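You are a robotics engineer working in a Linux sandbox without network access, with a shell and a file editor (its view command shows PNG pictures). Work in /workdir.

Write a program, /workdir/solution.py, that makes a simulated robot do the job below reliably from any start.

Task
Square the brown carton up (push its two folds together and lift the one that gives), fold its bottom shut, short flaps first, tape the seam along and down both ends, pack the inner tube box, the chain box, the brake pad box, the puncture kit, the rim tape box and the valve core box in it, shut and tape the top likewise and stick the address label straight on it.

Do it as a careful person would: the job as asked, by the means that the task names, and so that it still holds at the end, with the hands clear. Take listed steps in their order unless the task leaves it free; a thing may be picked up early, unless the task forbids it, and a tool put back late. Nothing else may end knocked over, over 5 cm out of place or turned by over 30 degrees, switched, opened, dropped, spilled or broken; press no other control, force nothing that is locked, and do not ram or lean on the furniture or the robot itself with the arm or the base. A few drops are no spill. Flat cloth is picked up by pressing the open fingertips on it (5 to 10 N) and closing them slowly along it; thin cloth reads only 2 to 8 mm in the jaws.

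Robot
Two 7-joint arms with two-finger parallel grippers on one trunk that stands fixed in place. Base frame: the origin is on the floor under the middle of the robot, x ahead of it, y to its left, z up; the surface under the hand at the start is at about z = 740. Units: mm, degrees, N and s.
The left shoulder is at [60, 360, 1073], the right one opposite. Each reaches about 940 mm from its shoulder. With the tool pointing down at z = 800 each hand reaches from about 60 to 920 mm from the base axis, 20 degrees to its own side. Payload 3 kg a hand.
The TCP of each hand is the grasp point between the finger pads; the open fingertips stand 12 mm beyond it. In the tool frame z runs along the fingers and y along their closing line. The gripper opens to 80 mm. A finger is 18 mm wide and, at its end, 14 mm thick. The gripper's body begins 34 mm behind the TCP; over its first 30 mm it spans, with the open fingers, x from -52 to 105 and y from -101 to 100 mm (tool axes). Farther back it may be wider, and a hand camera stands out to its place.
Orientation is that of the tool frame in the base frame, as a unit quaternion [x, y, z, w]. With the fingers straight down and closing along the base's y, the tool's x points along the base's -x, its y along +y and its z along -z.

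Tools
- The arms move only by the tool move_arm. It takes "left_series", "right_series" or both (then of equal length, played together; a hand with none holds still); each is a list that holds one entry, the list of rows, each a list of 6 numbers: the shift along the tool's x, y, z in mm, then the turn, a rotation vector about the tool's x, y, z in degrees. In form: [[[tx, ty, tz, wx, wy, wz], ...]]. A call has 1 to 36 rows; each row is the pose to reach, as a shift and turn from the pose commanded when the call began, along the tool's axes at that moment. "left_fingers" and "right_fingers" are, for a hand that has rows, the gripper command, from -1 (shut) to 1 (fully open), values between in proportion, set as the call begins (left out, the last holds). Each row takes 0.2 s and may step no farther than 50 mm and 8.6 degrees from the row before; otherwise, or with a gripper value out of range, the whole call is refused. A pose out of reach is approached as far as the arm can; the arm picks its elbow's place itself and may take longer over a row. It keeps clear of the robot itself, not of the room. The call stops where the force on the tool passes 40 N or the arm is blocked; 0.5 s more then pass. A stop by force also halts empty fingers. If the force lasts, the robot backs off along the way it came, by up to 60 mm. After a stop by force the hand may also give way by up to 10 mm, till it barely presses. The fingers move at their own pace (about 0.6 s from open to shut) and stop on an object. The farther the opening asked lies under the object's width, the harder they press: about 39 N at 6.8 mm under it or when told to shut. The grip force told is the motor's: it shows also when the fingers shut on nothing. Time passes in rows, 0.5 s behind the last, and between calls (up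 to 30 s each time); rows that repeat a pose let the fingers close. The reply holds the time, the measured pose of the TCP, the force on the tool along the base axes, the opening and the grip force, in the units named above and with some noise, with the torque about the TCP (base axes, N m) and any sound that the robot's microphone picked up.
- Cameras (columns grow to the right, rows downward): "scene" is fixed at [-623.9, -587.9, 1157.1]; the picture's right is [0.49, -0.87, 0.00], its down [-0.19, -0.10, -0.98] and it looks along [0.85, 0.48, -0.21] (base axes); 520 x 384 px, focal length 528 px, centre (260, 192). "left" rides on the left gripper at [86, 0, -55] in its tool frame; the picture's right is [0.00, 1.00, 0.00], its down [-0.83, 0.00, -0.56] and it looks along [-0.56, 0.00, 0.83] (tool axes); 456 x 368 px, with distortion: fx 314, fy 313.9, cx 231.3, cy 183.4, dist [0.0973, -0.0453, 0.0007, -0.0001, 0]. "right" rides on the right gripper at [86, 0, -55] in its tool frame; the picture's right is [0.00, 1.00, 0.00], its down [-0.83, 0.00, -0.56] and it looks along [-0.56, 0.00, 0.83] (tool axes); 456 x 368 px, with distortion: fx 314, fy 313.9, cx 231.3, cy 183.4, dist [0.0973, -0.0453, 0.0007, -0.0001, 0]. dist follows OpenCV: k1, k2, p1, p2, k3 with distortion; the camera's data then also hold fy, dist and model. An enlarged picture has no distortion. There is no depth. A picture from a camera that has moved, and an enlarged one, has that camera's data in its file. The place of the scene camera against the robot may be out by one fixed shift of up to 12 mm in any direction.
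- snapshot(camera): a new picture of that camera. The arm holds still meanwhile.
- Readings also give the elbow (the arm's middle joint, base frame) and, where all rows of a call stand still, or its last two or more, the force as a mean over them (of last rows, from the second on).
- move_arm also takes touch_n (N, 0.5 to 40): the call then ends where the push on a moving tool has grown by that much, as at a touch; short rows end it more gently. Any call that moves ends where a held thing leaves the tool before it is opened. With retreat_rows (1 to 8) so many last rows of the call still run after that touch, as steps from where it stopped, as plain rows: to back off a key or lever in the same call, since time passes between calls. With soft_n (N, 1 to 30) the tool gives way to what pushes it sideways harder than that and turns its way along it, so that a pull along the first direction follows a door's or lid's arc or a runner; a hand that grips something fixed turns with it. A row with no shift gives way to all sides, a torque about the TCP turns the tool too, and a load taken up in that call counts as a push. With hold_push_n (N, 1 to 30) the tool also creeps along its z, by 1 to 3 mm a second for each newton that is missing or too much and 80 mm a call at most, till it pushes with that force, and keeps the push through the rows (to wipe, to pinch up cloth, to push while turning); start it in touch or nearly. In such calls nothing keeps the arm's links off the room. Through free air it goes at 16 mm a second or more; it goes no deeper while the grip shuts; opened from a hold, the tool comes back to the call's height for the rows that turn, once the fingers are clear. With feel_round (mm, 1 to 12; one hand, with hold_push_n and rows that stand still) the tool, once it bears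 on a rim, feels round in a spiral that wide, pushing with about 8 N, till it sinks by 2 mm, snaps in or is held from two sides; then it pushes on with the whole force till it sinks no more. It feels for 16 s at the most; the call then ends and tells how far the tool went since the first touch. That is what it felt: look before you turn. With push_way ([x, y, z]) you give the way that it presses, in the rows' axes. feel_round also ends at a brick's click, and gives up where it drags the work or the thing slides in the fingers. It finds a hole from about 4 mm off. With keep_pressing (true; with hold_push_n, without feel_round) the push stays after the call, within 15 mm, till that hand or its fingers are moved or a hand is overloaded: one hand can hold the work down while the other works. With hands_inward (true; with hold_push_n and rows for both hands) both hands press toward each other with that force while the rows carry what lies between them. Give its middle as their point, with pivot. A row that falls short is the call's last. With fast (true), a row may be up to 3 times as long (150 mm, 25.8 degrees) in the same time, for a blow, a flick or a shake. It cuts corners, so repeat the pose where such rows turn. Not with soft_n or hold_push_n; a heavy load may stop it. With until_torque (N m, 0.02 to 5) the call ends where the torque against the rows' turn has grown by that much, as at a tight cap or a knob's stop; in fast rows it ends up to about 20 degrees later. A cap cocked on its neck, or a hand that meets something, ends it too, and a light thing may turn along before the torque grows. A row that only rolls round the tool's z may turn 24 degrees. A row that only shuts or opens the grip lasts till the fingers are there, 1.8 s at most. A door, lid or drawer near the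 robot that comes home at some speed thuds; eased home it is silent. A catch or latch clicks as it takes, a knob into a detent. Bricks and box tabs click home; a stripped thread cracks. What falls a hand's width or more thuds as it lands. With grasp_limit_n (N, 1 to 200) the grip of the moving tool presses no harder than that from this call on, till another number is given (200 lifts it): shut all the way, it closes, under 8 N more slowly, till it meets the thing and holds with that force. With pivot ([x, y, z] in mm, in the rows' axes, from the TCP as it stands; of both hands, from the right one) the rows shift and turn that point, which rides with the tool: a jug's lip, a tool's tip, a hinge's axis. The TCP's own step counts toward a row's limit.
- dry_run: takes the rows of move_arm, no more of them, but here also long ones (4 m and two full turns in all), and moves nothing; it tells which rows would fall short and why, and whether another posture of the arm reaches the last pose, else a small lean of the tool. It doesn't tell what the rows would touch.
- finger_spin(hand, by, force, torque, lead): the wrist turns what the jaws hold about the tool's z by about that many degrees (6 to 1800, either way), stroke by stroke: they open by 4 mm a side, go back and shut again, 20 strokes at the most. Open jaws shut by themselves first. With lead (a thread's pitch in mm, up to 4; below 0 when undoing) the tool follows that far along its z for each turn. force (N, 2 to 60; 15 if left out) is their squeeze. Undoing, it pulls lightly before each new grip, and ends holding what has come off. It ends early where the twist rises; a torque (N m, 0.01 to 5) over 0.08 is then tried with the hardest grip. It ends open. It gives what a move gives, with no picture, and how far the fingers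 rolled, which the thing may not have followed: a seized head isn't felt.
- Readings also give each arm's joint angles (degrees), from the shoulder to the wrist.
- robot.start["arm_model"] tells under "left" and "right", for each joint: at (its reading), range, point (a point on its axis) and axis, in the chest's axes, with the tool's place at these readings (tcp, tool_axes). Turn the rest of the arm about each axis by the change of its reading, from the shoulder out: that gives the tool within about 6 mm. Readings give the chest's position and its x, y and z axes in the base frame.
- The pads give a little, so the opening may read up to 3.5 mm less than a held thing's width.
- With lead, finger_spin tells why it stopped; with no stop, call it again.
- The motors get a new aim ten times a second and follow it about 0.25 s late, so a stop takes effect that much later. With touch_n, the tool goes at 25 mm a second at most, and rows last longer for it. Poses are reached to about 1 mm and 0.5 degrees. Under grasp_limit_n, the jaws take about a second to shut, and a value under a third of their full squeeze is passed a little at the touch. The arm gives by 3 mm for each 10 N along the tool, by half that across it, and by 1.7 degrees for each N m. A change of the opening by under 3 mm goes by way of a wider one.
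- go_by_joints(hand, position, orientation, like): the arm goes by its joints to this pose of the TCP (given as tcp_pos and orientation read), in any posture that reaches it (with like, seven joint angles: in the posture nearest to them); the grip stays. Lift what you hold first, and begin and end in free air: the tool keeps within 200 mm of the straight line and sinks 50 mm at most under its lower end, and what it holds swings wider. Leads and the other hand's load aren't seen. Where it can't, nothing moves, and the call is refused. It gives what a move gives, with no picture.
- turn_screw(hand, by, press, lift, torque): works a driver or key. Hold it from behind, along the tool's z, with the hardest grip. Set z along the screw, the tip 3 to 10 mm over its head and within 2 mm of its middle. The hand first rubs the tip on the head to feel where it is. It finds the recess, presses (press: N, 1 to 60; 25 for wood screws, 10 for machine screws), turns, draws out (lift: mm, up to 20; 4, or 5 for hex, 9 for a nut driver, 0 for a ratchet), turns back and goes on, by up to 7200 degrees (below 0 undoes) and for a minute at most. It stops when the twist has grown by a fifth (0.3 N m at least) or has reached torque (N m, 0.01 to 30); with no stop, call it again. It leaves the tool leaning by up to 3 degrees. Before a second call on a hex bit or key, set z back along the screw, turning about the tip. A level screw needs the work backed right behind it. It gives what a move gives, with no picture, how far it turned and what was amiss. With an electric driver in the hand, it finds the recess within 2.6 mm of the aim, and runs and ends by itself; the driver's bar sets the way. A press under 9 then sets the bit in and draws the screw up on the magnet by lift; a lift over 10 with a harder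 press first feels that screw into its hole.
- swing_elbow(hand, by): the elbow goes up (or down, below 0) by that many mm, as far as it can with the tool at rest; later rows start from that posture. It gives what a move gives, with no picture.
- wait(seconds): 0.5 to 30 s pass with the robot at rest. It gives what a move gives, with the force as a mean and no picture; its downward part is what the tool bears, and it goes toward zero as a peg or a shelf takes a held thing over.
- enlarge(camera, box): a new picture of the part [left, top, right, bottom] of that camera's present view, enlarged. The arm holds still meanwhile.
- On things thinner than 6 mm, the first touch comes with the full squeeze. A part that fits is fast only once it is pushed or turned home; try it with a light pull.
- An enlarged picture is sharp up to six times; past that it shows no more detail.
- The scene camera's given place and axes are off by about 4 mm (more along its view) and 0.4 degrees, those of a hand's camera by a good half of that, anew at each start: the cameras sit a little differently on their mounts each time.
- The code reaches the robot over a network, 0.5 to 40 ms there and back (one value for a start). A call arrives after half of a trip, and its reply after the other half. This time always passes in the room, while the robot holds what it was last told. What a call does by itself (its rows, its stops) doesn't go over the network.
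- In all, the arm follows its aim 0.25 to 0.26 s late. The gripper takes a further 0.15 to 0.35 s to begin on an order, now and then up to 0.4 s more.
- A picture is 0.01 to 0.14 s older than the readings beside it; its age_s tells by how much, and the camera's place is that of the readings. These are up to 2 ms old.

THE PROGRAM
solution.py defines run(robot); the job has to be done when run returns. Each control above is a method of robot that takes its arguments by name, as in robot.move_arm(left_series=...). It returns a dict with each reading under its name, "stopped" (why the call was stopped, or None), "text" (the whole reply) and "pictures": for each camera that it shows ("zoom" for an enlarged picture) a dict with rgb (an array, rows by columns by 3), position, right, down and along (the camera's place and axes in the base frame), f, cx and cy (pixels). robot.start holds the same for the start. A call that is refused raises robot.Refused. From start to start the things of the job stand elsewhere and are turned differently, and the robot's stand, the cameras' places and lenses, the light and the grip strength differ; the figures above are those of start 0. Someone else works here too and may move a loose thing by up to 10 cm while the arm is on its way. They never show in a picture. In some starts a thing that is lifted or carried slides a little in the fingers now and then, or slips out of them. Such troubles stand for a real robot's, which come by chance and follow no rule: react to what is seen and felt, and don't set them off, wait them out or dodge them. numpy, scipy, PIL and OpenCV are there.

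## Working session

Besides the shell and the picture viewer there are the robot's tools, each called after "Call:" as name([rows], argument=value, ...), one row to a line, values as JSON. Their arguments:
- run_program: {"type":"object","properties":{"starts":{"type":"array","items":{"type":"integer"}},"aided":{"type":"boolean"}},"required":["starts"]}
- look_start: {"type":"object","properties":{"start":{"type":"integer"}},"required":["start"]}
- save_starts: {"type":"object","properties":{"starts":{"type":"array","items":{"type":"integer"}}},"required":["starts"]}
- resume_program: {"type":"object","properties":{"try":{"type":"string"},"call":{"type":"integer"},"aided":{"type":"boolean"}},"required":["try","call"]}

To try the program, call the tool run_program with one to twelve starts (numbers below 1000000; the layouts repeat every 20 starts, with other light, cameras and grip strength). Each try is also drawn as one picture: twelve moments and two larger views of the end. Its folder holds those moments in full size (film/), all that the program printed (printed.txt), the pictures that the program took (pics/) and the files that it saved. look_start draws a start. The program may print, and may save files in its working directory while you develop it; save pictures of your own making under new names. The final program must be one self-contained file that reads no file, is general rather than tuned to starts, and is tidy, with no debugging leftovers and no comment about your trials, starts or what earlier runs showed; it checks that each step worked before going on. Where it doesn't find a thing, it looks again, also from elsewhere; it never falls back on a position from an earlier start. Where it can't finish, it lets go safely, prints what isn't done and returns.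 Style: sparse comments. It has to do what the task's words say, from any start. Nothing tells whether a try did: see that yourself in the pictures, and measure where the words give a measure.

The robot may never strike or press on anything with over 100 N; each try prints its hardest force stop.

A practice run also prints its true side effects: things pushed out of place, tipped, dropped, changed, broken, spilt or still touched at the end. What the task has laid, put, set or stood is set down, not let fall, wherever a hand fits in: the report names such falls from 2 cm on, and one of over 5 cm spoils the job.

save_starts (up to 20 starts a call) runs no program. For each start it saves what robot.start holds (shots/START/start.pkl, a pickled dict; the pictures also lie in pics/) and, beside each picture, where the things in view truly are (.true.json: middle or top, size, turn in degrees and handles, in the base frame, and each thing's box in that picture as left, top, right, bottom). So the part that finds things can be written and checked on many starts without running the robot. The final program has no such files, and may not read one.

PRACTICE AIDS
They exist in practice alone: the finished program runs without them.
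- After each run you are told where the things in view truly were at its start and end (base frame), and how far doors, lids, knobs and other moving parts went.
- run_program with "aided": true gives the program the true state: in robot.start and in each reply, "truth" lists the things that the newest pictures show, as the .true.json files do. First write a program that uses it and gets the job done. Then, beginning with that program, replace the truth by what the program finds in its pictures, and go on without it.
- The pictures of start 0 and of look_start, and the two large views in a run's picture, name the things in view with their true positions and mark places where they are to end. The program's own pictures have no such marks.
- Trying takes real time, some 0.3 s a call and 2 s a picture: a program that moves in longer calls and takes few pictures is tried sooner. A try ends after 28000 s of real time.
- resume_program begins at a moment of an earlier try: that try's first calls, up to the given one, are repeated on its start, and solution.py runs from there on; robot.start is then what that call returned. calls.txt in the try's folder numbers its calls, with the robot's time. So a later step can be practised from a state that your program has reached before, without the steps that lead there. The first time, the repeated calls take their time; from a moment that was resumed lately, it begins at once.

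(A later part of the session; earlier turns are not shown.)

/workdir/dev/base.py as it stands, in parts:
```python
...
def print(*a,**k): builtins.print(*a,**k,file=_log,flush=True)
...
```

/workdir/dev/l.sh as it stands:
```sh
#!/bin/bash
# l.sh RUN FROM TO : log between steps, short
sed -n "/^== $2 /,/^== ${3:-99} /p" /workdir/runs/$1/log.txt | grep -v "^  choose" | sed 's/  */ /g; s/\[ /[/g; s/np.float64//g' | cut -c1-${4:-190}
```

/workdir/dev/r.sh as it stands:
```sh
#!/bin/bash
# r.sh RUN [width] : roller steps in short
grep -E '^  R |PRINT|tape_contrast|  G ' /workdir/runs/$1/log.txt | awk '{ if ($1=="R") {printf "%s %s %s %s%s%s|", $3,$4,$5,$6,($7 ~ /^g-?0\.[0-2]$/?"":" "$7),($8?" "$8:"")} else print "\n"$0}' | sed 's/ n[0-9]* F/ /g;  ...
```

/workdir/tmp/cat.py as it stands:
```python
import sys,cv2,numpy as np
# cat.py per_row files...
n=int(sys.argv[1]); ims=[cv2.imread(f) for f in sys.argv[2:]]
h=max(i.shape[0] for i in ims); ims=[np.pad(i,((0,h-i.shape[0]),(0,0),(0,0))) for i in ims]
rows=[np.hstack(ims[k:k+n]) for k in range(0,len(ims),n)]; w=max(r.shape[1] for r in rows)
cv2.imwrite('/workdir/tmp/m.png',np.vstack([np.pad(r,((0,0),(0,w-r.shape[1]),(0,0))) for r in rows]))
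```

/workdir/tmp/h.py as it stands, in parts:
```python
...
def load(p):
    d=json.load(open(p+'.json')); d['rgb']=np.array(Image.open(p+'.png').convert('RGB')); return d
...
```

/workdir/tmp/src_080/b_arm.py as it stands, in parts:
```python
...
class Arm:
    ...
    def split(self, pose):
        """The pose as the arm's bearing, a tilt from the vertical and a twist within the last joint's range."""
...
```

View /workdir/tmp/m.png

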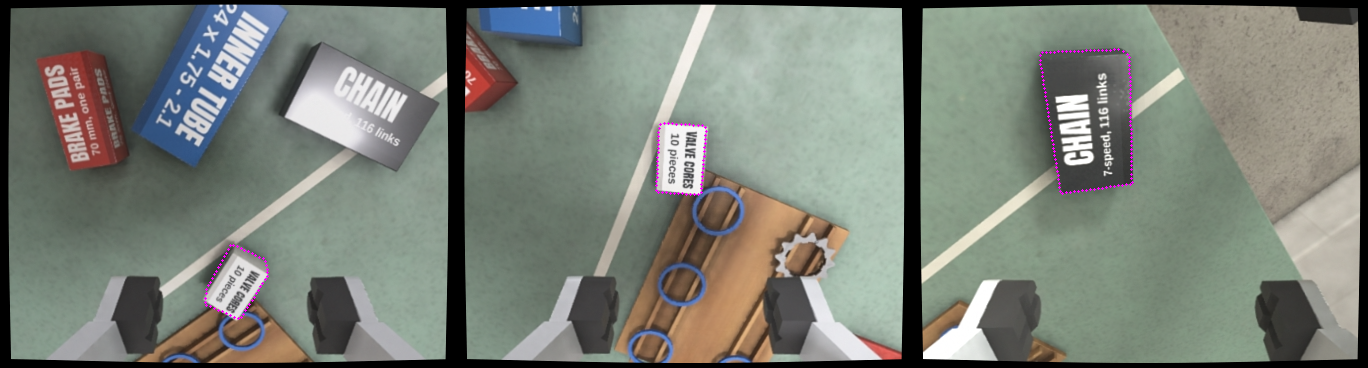

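```bash
cd /workdir; dev/l.sh 080_start72 6 8 250 | grep -v "^ R " | awk '/find_carton None/{exit} {print}' | grep -vE "move [0-9]+s r \[[0-9 -]*\] F\[[^]]*\] g2[0-9] T\[[^]]*\] *$" | cut -c1-215
```

```text
== 6 tape the bottom (call 83, 144s)
 84 move 145s l [537 68 1137] F[1. -0.4 0.2] g80 
 85 move 149s r [408 -302 1037] F[-0.2 -0.1 0.3] g50 [-9, -40, 22, 160, 11, 50, 3] 
 86 move 150s r [407 -302 1068] F[0.4 -1. -1.2] g50 
 87 go_b 152s r [408 -302 1066] F[-0.6 0.5 -1.1] g50 [33, -42, -20, 157, -23, 58, 29] 
 88 move 153s r [408 -305 883] F[-0.1 -0.3 -0.7] g50 
 89 find_gun [572.2 -339.1 -1.6 0. 0. ] err [-1.5 0.8] -0.6 0.2s
 90 move 154s r [406 -302 881] F[0. -1.1 0. ] g50 
 91 find_gun [572.2 -338.8 -1.5 0. 0. ] err [-1.5 1. ] -0.5 0.2s
 92 move 155s r [395 -299 815] F[-1.3 0.4 0.5] g50 
 93 move 158s r [396 -299 770] F[0.3 0.1 -0.6] g50 
 94 move 159s r [396 -299 770] F[-0.4 0.2 -0.1] g30 
 95 move 160s r [409 -299 770] F[-0.2 -0.1 -0.5] g30 
 98 move 167s r [409 -300 1070] F[0. -0.9 -4.1] g22 T[3 13 9] [-14, -3, 20, 122, 6, 107, 6] 
 99 move 171s r [742 -70 1148] F[0.3 -0.1 -4.1] g22 T[2 4 8] [-5, 58, 26, 44, 58, 102, 79] 
 100 move 174s l [485 -123 1032] F[0.3 0.4 0.1] g80 [38, 19, 12, 100, -4, 62, -101] 
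 101 move 174s l [486 -124 1012] F[0.9 0.1 -0.2] g80 
 102 move 175s l [485 -124 975] F[-1.4 0.7 3.4] g80 
 103 move 176s l [485 -123 964] F[-2. -1.9 2.8] g61 
 104 move 178s l [485 -123 956] F[-1. 0.3 3.4] g48 
 105 move 179s l [486 -123 946] F[-0.4 1.3 7. ] g40 
 106 move 181s l [488 -125 944] F[-2.8 1.4 33.5] g37 
PRINT tape the bottom: the left hand fell short of a pose
 108 move 184s l [485 -121 1051] F[-0.3 0.4 0.9] g35 
 109 move 187s l [540 69 1136] F[0.1 -0.6 0.6] g35 [27, 0, 4, 110, 2, 70, -60] 
 110 move 193s r [406 -302 1070] F[0.3 1. -3.7] g22 T[7 22 -5] [-7, -42, 18, 157, 8, 56, 5] 
 111 move 197s r [406 -300 819] F[0.6 0.1 -3.8] g22 T[7 21 0] [-39, 6, 38, 163, -62, 9, 61] 
 113 move 201s l [539 68 1135] F[0.4 -0.8 0.4] g35 [27, 0, 4, 110, 2, 70, -60] r [404 -302 772] F[-1.6 -0.7 -2.5] g22 T[-2 22 2] [-36, 20, 32, 155, -93, 14, 86] stopped in row 14 (right hand): the force on the tool 
 114 move 203s r [405 -302 772] F[0. -0.2 0.4] g55 
 115 move 204s r [405 -302 881] F[0.9 0.5 -0.8] g55 
 116 move 208s l [538 68 1144] F[0. -0.5 -0.7] g80 [27, -1, 4, 109, 2, 71, -60] r [540 -261 1145] F[0.7 -0.1 -0.9] g80 [2, -13, 8, 122, 4, 71, -82] 
 118 find_carton [567.8 -96.5 46. 3.8 90.2 89.3 40.3 42.2] err [2.5 -2.3] 1.0 | C[516.0, -43.0, 866.0] y-135.0 t90 bbf=44.2 bw=92.6 fbf=38.5 lbf=88.9 lw=87.4 rbf=88.6 rtf=0 rw=87.4 0.5s
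 plan [534. -88. 24.] cost 12.9 0.7s
 119 move 211s l [667 7 1036] F[-0.1 -0.4 -0.1] g80 r [469 -201 1034] F[-0.2 0. 0. ] g80 
 120 move 212s l [666 7 1067] F[0. -1.1 -0.6] g80 
 121 go_b 213s l [667 6 1064] F[-0.8 -0.2 -0.2] g80 [25, 32, 2, 74, 14, 79, -110] 
 122 move 215s l [668 6 907] F[-0.6 -0.2 -0.2] g80 r [468 -201 910] F[1.1 0.3 0.7] g80 
 123 move 216s l [654 -6 907] F[1.8 2.4 -0.1] g80 r [480 -187 909] F[-2.3 -2.8 1. ] g80 
 124 move 217s l [654 -6 908] F[5.4 6.2 -0.7] g80 r [480 -186 908] F[-5.8 -7.5 0.8] g80 
 125 move 218s l [654 -5 908] F[7.8 8.6 -1.4] g80 r [481 -186 908] F[-10.1 -9.9 2.8] g80 
 126 move 221s l [648 -34 976] F[11.7 5.3 -0.5] g80 [27, 40, 6, 74, 9, 75, -127] r [421 -139 974] F[-12.3 -5.5 -1.2] g80 [3, -21, 32, 158, 18, 26, -5] 
 127 move 222s l [648 -34 918] F[12.8 7. -0.6] g80 r [420 -137 914] F[-12.9 -6.6 -0.1] g80 
 128 move 224s l [648 -35 911] F[12.9 6.2 0.9] g80 r [421 -138 908] F[-11.5 -4.9 1.5] g80 
 129 move 225s l [666 -28 908] F[0.9 -0.3 0.6] g80 r [400 -148 909] F[-1. 0.1 -0.5] g80 
 130 move 228s l [533 77 1146] F[-0.5 0.2 0.6] g80 [32, -2, -2, 110, 2, 71, -60] r [535 -254 1144] F[-0.1 0. -0.4] g80 [7, -13, 5, 122, 3, 70, -80] 
 132 find_carton [534.1 -88.5 24.8 1.2 90.2 89.1 39.9 41. ] err [0.5 -1.5] 0.8 | C[503.0, -20.0, 866.0] y-156.0 t90 bbf=43.1 bw=90.3 fbf=38.5 lbf=88.7 lw=89.7 rbf=86.5 rw=89.7 0.3s
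 133 move 229s l [535 76 1135] F[-0.4 -0.3 0.1] g80 
 134 move 232s r [407 -300 1036] F[0.5 -1.1 -0.1] g50 [-7, -39, 20, 161, 9, 50, 5] 
 135 move 233s r [407 -300 1066] F[0.2 0.9 -0.6] g50 
 136 go_b 236s r [405 -301 1067] F[0.4 0.3 -0.2] g50 [49, -48, -34, 156, -35, 65, 40] 
 137 move 237s r [403 -301 883] F[-0.1 0.6 0.1] g50 
 138 find_gun [570.6 -338.7 -2. 0. 0. ] err [-0.6 1.2] -1.0 0.2s
 139 move 238s r [405 -300 880] F[-0.6 -0.1 0.2] g50 
 140 find_gun [570.9 -338.5 -1.9 0. 0. ] err [-0.4 1.2] -0.9 0.2s
 141 move 240s r [394 -299 816] F[-0.5 -0.3 -0.6] g50 
 142 move 242s r [396 -299 769] F[-0.1 -0.5 0.6] g50 
 143 move 243s r [396 -299 769] F[-0.8 0.4 0. ] g30 
 144 move 244s r [410 -299 770] F[0. 0.8 -0.2] g30 
 147 move 252s r [408 -299 1071] F[1.1 0.8 -4.4] g22 T[6 10 4] [1, -3, 5, 122, 6, 107, 7] 
 148 move 256s r [737 -71 1147] F[0.5 0.2 -3.2] g22 T[9 -2 10] [1, 51, 10, 53, 70, 103, 74] 
 149 move 259s l [480 -116 1031] F[-0.1 1.2 0.2] g80 [43, 17, 6, 102, -2, 62, -105] 
 150 move 259s l [481 -115 1012] F[0. 0.4 -0.6] g80 
 151 move 260s l [480 -115 979] F[0. -0.4 -0.2] g80 
 152 move 261s l [480 -114 967] F[1.1 -1.2 1.8] g55 
 153 move 262s l [480 -114 957] F[-1.1 -1.1 2.8] g42 
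 154 move 264s l [480 -114 947] F[-0.2 0. 6.8] g31 
 155 move 266s l [480 -115 931] F[0.6 1.7 13.3] g27 
 G droop 1.0 90 grip 38.4 [55.6 1.4 -12.8]
 180 move 293s l [525 -20 976] F[0.6 0.4 0. ] g27 [32, 9, 10, 129, 91, 14, -109] 
 181 move 295s l [525 -20 933] F[1.4 -0.3 12.5] g50 
 183 move 300s r [537 -88 1105] F[1.3 -0.3 6.4] g22 T[1 2 3] [-3, 12, 11, 117, 72, 95, 40] 
 184 move 302s r [465 -121 1100] F[0.4 -1. 0.1] g22 T[-1 2 -1] [-5, -1, 10, 133, 73, 96, 20] 
 185 move 305s r [395 -152 1078] F[0.9 -0.1 4.1] g22 T[-13 4 -49] [-6, -10, 7, 148, 72, 98, -4] 
 201 SOUND ['heard: snap']
 203 move 328s r [360 -170 1169] F[-0.6 -0.4 -4. ] g22 T[6 -1 14] [-7, -25, 3, 148, 69, 107, 31] 
 204 move 330s l [523 -20 1008] F[0.2 -0.7 -0.5] g50 
 205 move 332s l [537 79 1137] F[-0.6 -0.3 -0.2] g50 
 206 move 337s r [404 -300 1071] F[0.6 1.4 -3.8] g22 T[11 23 -2] [-13, -44, 24, 157, 14, 57, 1] 
 207 move 341s r [405 -300 820] F[0. -0.4 -4. ] g22 T[6 23 -5] [-50, 8, 49, 162, -65, 11, 64] 
 209 move 345s l [537 79 1137] F[0. 0.1 0.5] g50 [25, -2, 5, 111, 2, 70, -61] r [404 -300 772] F[-0.5 -0.6 -2.2] g22 T[3 21 -4] [-42, 22, 38, 155, -93, 17, 87] stopped in row 13 (right hand): the force on the tool c
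 210 move 347s r [404 -299 772] F[0.7 -0.2 -1.3] g55 
 211 move 349s r [405 -300 883] F[-0.1 -0.8 -0.5] g55 
 212 move 352s l [652 0 1100] F[0.8 -0.6 -0.7] g80 [24, 27, 10, 78, -3, 77, -111] r [415 -177 1100] F[0.5 -0.2 0. ] g80 [0, -31, 24, 143, 14, 65, -22] 
 213 go_b 353s r [417 -177 1100] F[0. 0.2 0.5] g80 [26, -28, 1, 143, 1, 63, -10] 
 215 tape_contrast 0.00
PRINT tape the bottom: the tape does not run along the seam and down both ends
 216 move 354s r [416 -178 1120] F[-0.4 0.1 0.2] g80 
 217 move 355s l [652 1 1120] F[-0.7 0.2 -1.4] g80 
 218 move 358s l [534 76 1144] F[0.9 -0.1 0.8] g80 [24, -2, 7, 110, 2, 71, -60] r [535 -253 1143] F[0.4 0.6 -0.2] g80 [31, -14, -17, 122, -2, 71, -75] 
 220 find_carton [561.9 -80.9 29.7 2. 90.6 90. 86. 72.7] err [1.6 0.5] 1.7 | C[525.0, -13.0, 866.0] y-152.0 t90 bbf=90 bw=89.4 fbf=90.3 lbf=90 lw=90.6 rbf=90 rw=90.6 0.7s
 221 move 361s l [674 16 1100] F[-0.5 -1. 0.9] g80 r [450 -179 1101] F[-0.1 -0.1 0.2] g80 
 223 tape_contrast 0.18
 224 move 363s l [561 84 1145] F[0.7 -0.1 0.5] g80 r [562 -246 1143] F[-0.6 0. 0.7] g80 
 226 find_carton [561.9 -81.8 28.9 2.2 91. 90. 85.9 83.9] err [1.0 1.4] 0.9 | C[525.0, -13.0, 866.0] y-152.0 t90 bbf=90 bw=89.4 fbf=90.3 lbf=90 lw=90.6 rbf=90 rw=90.6 0.4s
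== 7 turn it upright (call 226, 363s)
 plan [578. -110. 102.] cost 1.1 0.3s
 227 move 367s l [686 -13 1034] F[0. -0.5 -0.1] g80 [20, 44, 12, 58, 4, 87, -122] r [437 -151 1034] F[0.2 -0.4 0.7] g80 [27, -24, 3, 154, 1, 35, -1] 
 228 move 368s l [685 -14 909] F[-0.1 0.1 1.1] g80 r [436 -152 908] F[-0.5 -0.3 0.1] g80 
 229 move 370s l [670 -20 908] F[6.6 3.5 0.1] g80 r [453 -144 908] F[-6.5 -4. 0.8] g80 
 230 move 371s l [671 -20 908] F[10.7 5.8 -0.8] g80 r [454 -144 908] F[-11.2 -5. 1.6] g80 
 231 move 375s l [551 12 976] F[-1.1 7.1 0. ] g80 [28, 12, 6, 122, 16, 37, -57] r [605 -232 976] F[0.6 -6.7 -0.2] g80 [28, 10, -19, 122, 23, 52, -108] 
 232 move 376s l [554 12 921] F[0.4 8.7 7.4] g80 r [605 -233 917] F[2.9 -6.2 1.1] g80 
 233 move 377s l [555 13 918] F[3.3 10. 16.8] g80 r [605 -232 909] F[1.4 -6.2 0.4] g80 
 234 move 379s l [550 33 916] F[3.1 1.4 12.9] g80 r [609 -252 909] F[-0.3 -0.5 -0.4] g80 
 235 move 381s l [582 54 1139] F[-0.1 -1.5 0.2] g80 r [577 -276 1142] F[-0.7 -0.4 1.5] g80 
```

```bash
cd /workdir; dev/l.sh 080_start76 6 8 250 | awk '/find_carton None/{exit} {print}' | cut -c1-235; ls runs/080_start76/*.png | head -20
```

```text
== 6 tape the bottom (call 82, 141s)
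 83 move 143s l [567 168 1136] F[-1.1 0.3 0. ] g80 
 84 move 146s r [637 -319 1044] F[0.5 0.4 0.3] g50 [13, 4, -6, 119, -16, 52, 21] 
 85 move 148s r [638 -320 880] F[-0.4 -0.1 -0.9] g50 
 86 find_gun [801.4 -364.7 -4.9 0. 0. ] err [2. -2.] 0.1 0.1s
 87 move 149s r [637 -316 881] F[-0.1 0.2 0.5] g50 
 88 find_gun [800.7 -365. -5. 0. 0. ] err [1.4 -2. ] 0.0 0.2s
 89 move 150s r [627 -318 816] F[0. 0. 0.5] g50 
 90 move 152s r [626 -318 773] F[-0.5 0.3 -0.5] g50 
 91 move 154s r [626 -318 773] F[0.9 -0.6 -0.1] g30 
 92 move 155s r [639 -318 773] F[-1.5 -0.3 0.2] g30 
 93 move 157s r [641 -316 778] F[-0.3 3.7 8.3] g22 T[-50 8 -3] 
 95 move 162s l [567 169 1136] F[0.7 -0.3 -0.5] g80 [6, -4, 14, 113, 2, 70, -71] r [642 -319 1070] F[-0.2 0.1 0. ] g0 [-2, 45, 7, 53, 3, 129, 11] stopped in row 22 (right hand): the held thing left the tool; the commanded pose is now t
PRINT tape the bottom: stopped in row 22 (right hand): the held thing left the tool; the commanded pose is now the measured one
 96 move 163s r [657 -320 1083] F[0.2 -0.3 0.5] g0 
 97 move 164s l [567 169 1157] F[1.3 -0.6 -0.5] g80 
 98 move 168s l [567 169 1142] F[-0.2 0.1 -0.5] g80 [6, -4, 13, 113, 3, 71, -71] r [567 -161 1145] F[1.1 0.7 0.7] g80 [-2, -4, 22, 112, 3, 71, -71] 
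 99 go_b 169s r [567 -161 1145] F[-0.7 -0.1 -1.1] g80 [10, -4, 11, 112, 2, 71, -70] 
 101 find_carton [557.5 59.7 24.6 -3.5 93.1 91.9 47.3 43.6] err [-2.7 -4.8] -0.4 | C[525.0, 124.0, 866.0] y-155.0 t90 bbf=43.5 bw=90.4 fbf=44.1 ftf=1.5 lbf=87 lw=89.6 rbf=86.6 rw=89.6 0.6s
 plan [566. 0. 18.] cost 6.0 0.9s
 102 move 175s l [688 119 1034] F[0.3 0.2 0.2] g80 [4, 32, 18, 78, 1, 81, -135] r [427 -2 1034] F[0.2 0.4 0.3] g80 [13, -11, 32, 140, 1, 36, 20] 
 103 move 176s l [688 118 910] F[0.8 0.4 -0.6] g80 r [424 -1 910] F[-0.2 0.7 -0.4] g80 
 104 move 177s l [671 111 909] F[2.4 0.8 0.6] g80 r [443 7 909] F[-2.8 -0.9 -0.8] g80 
 105 move 179s l [671 113 910] F[11.1 5.6 0.1] g80 r [444 8 908] F[-11.3 -5.7 -0.4] g80 
 106 move 181s l [685 41 978] F[10.4 2.8 0.1] g80 [10, 42, 21, 72, -4, 78, -133] r [448 -38 975] F[-10.9 -3.8 -0.7] g80 [8, -5, 33, 144, -6, 27, 27] 
 107 move 182s l [686 41 967] F[1.3 0. -0.4] g80 [10, 42, 21, 73, -4, 77, -134] r [448 -38 965] F[-0.2 0.4 0.5] g80 [7, -4, 33, 144, -8, 26, 29] stopped in row 3 (right hand): the force on the tool passed its limit at 40 N (the reading
PRINT tape the bottom: stopped in row 3 (right hand): the force on the tool passed its limit at 40 N (the readings are from after the stop); the commanded pose is now the measured one
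 108 move 184s l [686 42 931] F[3.5 1.7 -0.8] g80 [10, 44, 20, 75, -4, 73, -134] r [447 -38 929] F[-3. -1.1 -0.2] g80 [7, 2, 32, 145, -17, 21, 37] stopped in row 9 (right hand): the force on the tool changed by as much as was asked; th
 109 move 186s l [706 48 932] F[-0.3 -0.3 0.1] g80 r [427 -43 930] F[0.3 -0.3 0.6] g80 
 110 move 188s r [423 -46 1061] F[0.6 -0.1 0.8] g80 
 111 move 190s l [712 50 1060] F[0.6 0.7 0. ] g80 
 112 move 193s l [565 164 1147] F[-1. -0.2 0.2] g80 [6, -4, 14, 112, 3, 71, -71] r [565 -166 1145] F[-0.4 0.6 -0.4] g80 [16, -4, 4, 112, 2, 72, -70] 
runs/080_start76/end_left.png
runs/080_start76/end_right.png
runs/080_start76/end_scene.png
runs/080_start76/film.png
runs/080_start76/v010_flat.png
runs/080_start76/v013_flat.png
runs/080_start76/v023_flat.png
runs/080_start76/v027_hover.png
runs/080_start76/v040_tube.png
runs/080_start76/v054_carton.png
runs/080_start76/v061_carton.png
runs/080_start76/v074_carton.png
runs/080_start76/v082_carton.png
runs/080_start76/v086_gun.png
runs/080_start76/v088_gun.png
runs/080_start76/v101_carton.png
runs/080_start76/v114_carton.png
runs/080_start76/v117_carton.png
runs/080_start76/v120_carton.png
runs/080_start76/v125_carton.png
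```

```bash
cd /workdir; python3 tmp/cat.py 1 runs/080_start76/v101_carton.png runs/080_start72/v237_carton.png; dev/l.sh 080_start72 4 6 200 | grep -E "plan|find_carton"; grep -E "find_gun|find_label|find_box" runs/080_start72/log.txt | head -9 | sed 's/  */ /g'; dev/r.sh 080_start72 | head -4
```

```text
 plan [534. -88. 24.] cost 13.5 0.6s
 75 find_carton [533.5 -89.2 26.5 2.3 89.9 89.5 3.1 -2.5] err [1.3 -1.2] 1.5 | C[501.0, -21.0, 866.0] y-155.0 t90 bbf=0 bw=91 fbf=0.1 lbf=88.7 lw=89 rbf=86.2 rw=89 0.4s
 83 find_carton [537.8 -97.2 27.4 3.3 89.9 89.3 44.2 42.7] err [2.7 -0.2] 0.4 | C[505.0, -28.0, 866.0] y-153.0 t90 bbf=44.3 bw=92.2 fbf=43 lbf=88.8 lw=87.8 rbf=88.4 rw=87.8 0.5s
 10 find_gun [ 576.1 -338. -1. 0. 0. ] err [1.9 0.4] 0.0 0.5s
 10 find_label [ 454.6 -462.8 12.6] err [0.6 2.2] -0.4 0.3s
 10 find_box inner tube box [335.9 234.1 -1. 115. 50. 42. ] err [-1.1 1.1] 0.0 0.3s
 10 find_box brake pad box [598.5 82.1 59.5 78. 36. 30. ] err [-0.5 1.1] 0.5 0.2s
 10 find_box puncture kit [480.3 350.1 44.7 75. 40. 22. ] err [-0.7 0.1] -0.3 0.2s
 10 find_box rim tape box [458.8 237. 165.8 50. 50. 24. ] err [-1.2 1. ] 0.8 0.2s
 10 find_box chain box [335.6 346.2 37.4 95. 55. 28. ] err [-1.4 1.2] 0.4 0.3s
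 10 find_box valve core box [652.6 256.2 71.1 50. 34. 24. ] err [-0.4 2.2] 0.1 0.2s
 89 find_gun [ 572.2 -339.1 -1.6 0. 0. ] err [-1.5 0.8] -0.6 0.2s
PRINT tape the bottom: the left hand fell short of a pose
  G droop 1.0 90 grip 38.4 [ 55.6   1.4 -12.8]
150,30 0.1,-0.2|142,-43 6.7,0.5 g0.5 ~|131,-43 8.6,0.2 g1.5|137,-35 3.9,-0.3 g1.4|137,-27 3.0,0.3 g1.4|138,-19 2.6,0.7 g1.4|138,-11 2.4,0.4 g1.4|139,-3 2.7,-0.5 g1.4|139,1 1.9,-0.8 g1.4|137,5 3.5,2.0 g1.4 ~|135,9 3.1,3.4 g1.4|132,11 1.9,1.1 g1.4|130,15 2.3,1.9 g1.4|127,18 0.0,-0.3|123,17 0.1,0.9|119,16 0.3,2.3|115,15 0.5,5.5 ~|111,16 1.0,7.9|107,17 0.2,1.5|103,16 0.7,6.2|99,16 0.2,4.1 ~|90,15 0.7,6.6|81,15 0.9,7.2 ~|40,15 1.3,9.5 ~|0,15 t10 0.6,10.5 ~|-35,16 t25 -0.0,4.3 ~|-65,14 t42 0.1,7.7 ~|-90,14 -2.7,3.7 ~|-95,12 0.1,-0.3|-98,7 -1.6,2.2|-101,3 0.0,0.0|-111,-0 0.2,-0.5|-111,-20 0.2,-0.6|-102,-20 -2.4,-0.0 ~|-100,-20 -6.8,2.7|-101,-27 -5.1,1.8|-100,-34 -4.9,1.3 ~|-100,-41 -5.2,1.6|-100,-48 -5.1,1.6|-100,-55 -5.8,2.3|-100,-55 t48 -4.5,0.6|-100,-55 t44 -5.0,0.8|-100,-55 t40 -5.0,1.0 SNAP|-125,-55 t40 0.2,-0.6|-165,83 t20 -0.0,0.5|
  215 tape_contrast 0.00
```

View /workdir/tmp/m.png

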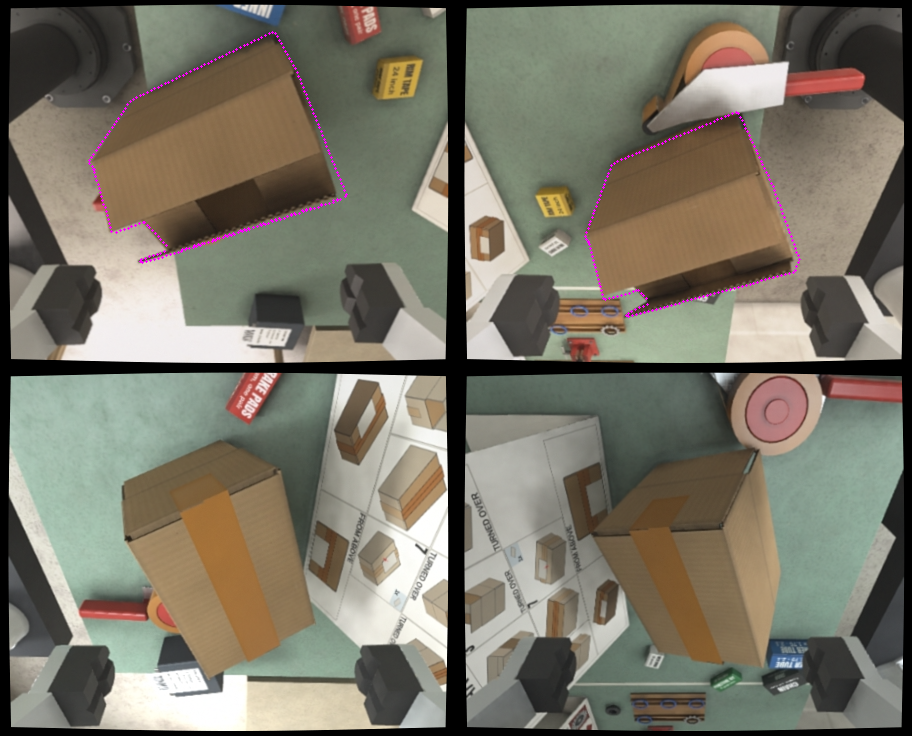

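```bash
cd /workdir; cat > tmp/lf.py <<'E'
import pickle,glob,numpy as np
np.set_printoptions(precision=0,suppress=True)
R={}
for f in sorted(glob.glob('runs/0[78]*_start*/ck01.pkl')):
    s=int(f.split('start')[1].split('/')[0]); j=pickle.load(open(f,'rb'))['job']
    R.setdefault(s%20,[]).append('%d:%s'%(s,None if j['leaflet'] is None else np.round(j['leaflet']).astype(int).tolist()))
for k in sorted(R): print(k,*dict.fromkeys(R[k]))
E
python3 tmp/lf.py; dev/l.sh 080_start75 20 21 250 | awk '/find_label None/{exit} {print}' | cut -c1-200; dev/l.sh 080_start77 20 22 250 | awk '/find_label None/{exit} {print}' | cut -c1-200
```

```text
0 40:[798, 194, -15] 60:[796, 196, -14] 80:[798, 195, -15]
1 41:[832, 28, 4] 61:[828, 28, 4]
2 42:[696, 23, 0] 62:[694, 29, 0] 82:[690, 25, 0]
3 43:[842, 163, 7] 63:[836, 159, 7]
4 44:[699, 160, -4] 64:[696, 156, -4] 84:[697, 155, -4]
5 45:[782, -17, 6] 65:[778, -17, 6] 85:[780, -19, 6]
6 46:[797, -25, 0] 66:[792, -27, 0]
7 67:[794, -27, 0] 67:[795, -27, 0]
8 48:[842, 125, 0] 68:[847, 126, 0] 68:[848, 126, 0]
9 69:[785, 22, 0]
10 50:[831, -15, 15] 70:[834, -11, 14]
11 71:[847, -9, 5]
12 52:[698, -56, -1] 72:[698, -55, -1]
13 53:[839, 200, -6] 53:[840, 199, -6] 73:[836, 199, -6]
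14 54:[777, -40, 16] 74:[778, -41, 16]
15 55:[793, -62, 13] 75:[791, -63, 14]
16 56:[913, 74, 1] 76:[911, 68, 1]
17 57:[790, 67, 5] 77:[798, 67, 5]
18 58:[929, 205, -5] 78:[924, 202, -5]
19 59:[772, -80, -7] 79:[771, -81, -5]
== 20 stick the label on (call 407, 719s)
 408 move 723s r [369 -470 982] F[-0.3 0.3 0.8] g80 [10, -30, -29, 158, -19, 60, -4] 
 409 find_label [400.4 -469.4 10.5] err [-1.6 0.6] -0.5 0.1s
 410 go_b 726s r [386 -481 912] F[0.5 -0.9 -0.1] g80 [-33, -1, -10, 153, 55, 70, -20] 
 411 move 729s r [355 -487 824] F[-0.9 -1.2 0. ] g44 [-39, 14, -6, 152, 59, 64, -34] 
 412 move 731s r [355 -487 824] F[-0.8 -0.6 -0.2] g24 T[1 2 1] 
 413 move 732s r [356 -487 829] F[0. 0.5 -0.3] g14 
 414 move 733s r [359 -487 838] F[-0.1 0.2 -0.4] g8 
 415 move 734s r [366 -485 849] F[-0.4 0.4 -0.2] g8 
 416 move 736s r [368 -484 851] F[-0.9 0.7 0.1] g0 
 417 move 740s r [399 -479 1042] F[0. -0.4 0.7] g0 [-37, -18, -6, 149, 49, 82, -2] 
 418 move 744s l [454 263 984] F[0. -0.2 -0.1] g11 [29, -21, -28, 159, 66, 42, -124] 
 419 move 744s l [455 264 950] F[-0.4 0.3 -0.7] g11 
 420 move 750s r [485 72 952] F[-0.4 1.2 -0.9] g0 [0, 18, 46, 126, 110, 19, -9] 
 421 move 755s r [445 60 883] F[0.9 0. 0. ] g0 [2, 24, 43, 130, 118, 20, -17] 
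 422 move 756s l [504 107 874] F[0.9 -0.4 0.2] g11 
 423 move 759s l [505 108 860] F[0.7 0.7 9.7] g10 
 424 move 760s l [505 108 860] F[0.4 0.2 1.3] g10 [42, 15, -19, 140, 109, 42, -146] r [446 60 882] F[0.1 -1.3 -0.4] g26 [3, 24, 43, 129, 117, 19, -17] stopped in row 1 (left hand): the force on the to
PRINT stick the label on: stopped in row 1 (left hand): the force on the tool passed its limit at 40 N (the readings are from after the stop); the commanded pose is now the measured one
 425 move 762s r [443 44 985] F[0. 0.3 0.4] g26 
 426 move 764s l [501 123 983] F[-0.2 -0.3 -0.2] g10 
 427 move 769s l [466 275 1107] F[0.8 -0.3 -0.2] g80 [16, -25, -4, 139, 0, 66, -78] r [467 -54 1106] F[-0.6 -0.8 -0.6] g80 [-9, -12, 43, 123, 11, 65, -61] 
 428 go_b 771s r [467 -55 1106] F[0.2 -0.4 -0.3] g80 [36, -9, 0, 124, 1, 64, -54] 
 430 find_carton [466.4 109.5 17.5 -0.8 90. 90. 78.5 78.7] err [1.9 -1.2] -0.5 | C[491.0, 38.0, 792.0] y-162.0 t90 btf=90.2 bw=90.3 ftf=90.2 ltf=89.9 lw=89.7 rtf=89.9 rw=89.7 0.3s
 431 move 775s r [368 -470 982] F[0.5 0.4 0.7] g80 [-3, -28, -16, 158, -11, 59, -10] 
== 20 stick the label on (call 429, 747s)
 430 move 752s r [479 -414 982] F[0.1 -0.7 -1. ] g80 [19, -11, -26, 142, -6, 57, -2] 
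 431 find_label [509.1 -414.5 14.7] err [0.1 -0.5] -0.3 0.1s
 432 go_b 754s r [495 -426 912] F[-0.3 0.1 -0.3] g80 [-31, 8, 4, 141, 63, 66, -14] 
 433 move 757s r [464 -435 824] F[-0.8 0. -0.3] g44 [-32, 19, 3, 142, 66, 61, -26] 
 434 move 759s r [464 -435 824] F[-0.2 0.5 -0.1] g24 T[-1 -6 1] 
 435 move 760s r [465 -435 831] F[-2.4 -0.5 0.7] g14 
 436 move 761s r [469 -434 838] F[0.5 -0.1 0.7] g8 
 437 move 762s r [477 -432 850] F[0.8 0. -0.2] g8 
 438 move 763s r [479 -428 858] F[-1.4 8.5 13.8] g4 
 439 move 768s r [508 -424 1042] F[0.2 0. 0.4] g4 [-30, -7, 2, 138, 58, 75, 2] 
 440 move 771s l [509 266 984] F[-0.1 -0.3 0. ] g9 [20, -8, -20, 148, 68, 50, -126] 
 441 move 773s l [509 267 950] F[0.8 0.5 0.1] g9 
 442 move 778s r [531 74 952] F[-0.1 -0.1 0.5] g5 [6, 22, 38, 120, 107, 18, -5] 
 443 move 783s r [496 62 885] F[1.5 -0.3 4.3] g5 [7, 26, 36, 123, 113, 19, -11] 
 444 move 784s l [552 110 874] F[-0.3 1.9 0.8] g9 
 445 move 786s l [553 111 860] F[1.1 1.8 4.1] g9 
 446 move 788s r [493 62 884] F[-2.7 -1.1 1.9] g26 
 447 move 792s r [492 -1 886] F[-0.7 0.6 0.5] g26 [1, 20, 35, 132, 108, 26, -9] 
 448 move 793s l [551 110 918] F[0.6 0.6 0.1] g10 r [492 1 1040] F[0.8 0.7 0.1] g26 
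== 21 press the label down (call 448, 793s)
 449 move 800s l [516 276 1086] F[-1. 0.5 0. ] g80 [20, -16, -10, 133, -1, 62, -79] r [515 -58 1082] F[0. 0.4 0.5] g80 [-2, -2, 35, 119, 3, 61, -59] 
 450 go_b 801s r [515 -54 1086] F[0.2 -0.1 0.4] g80 [25, -1, 8, 118, 2, 62, -58] 
```

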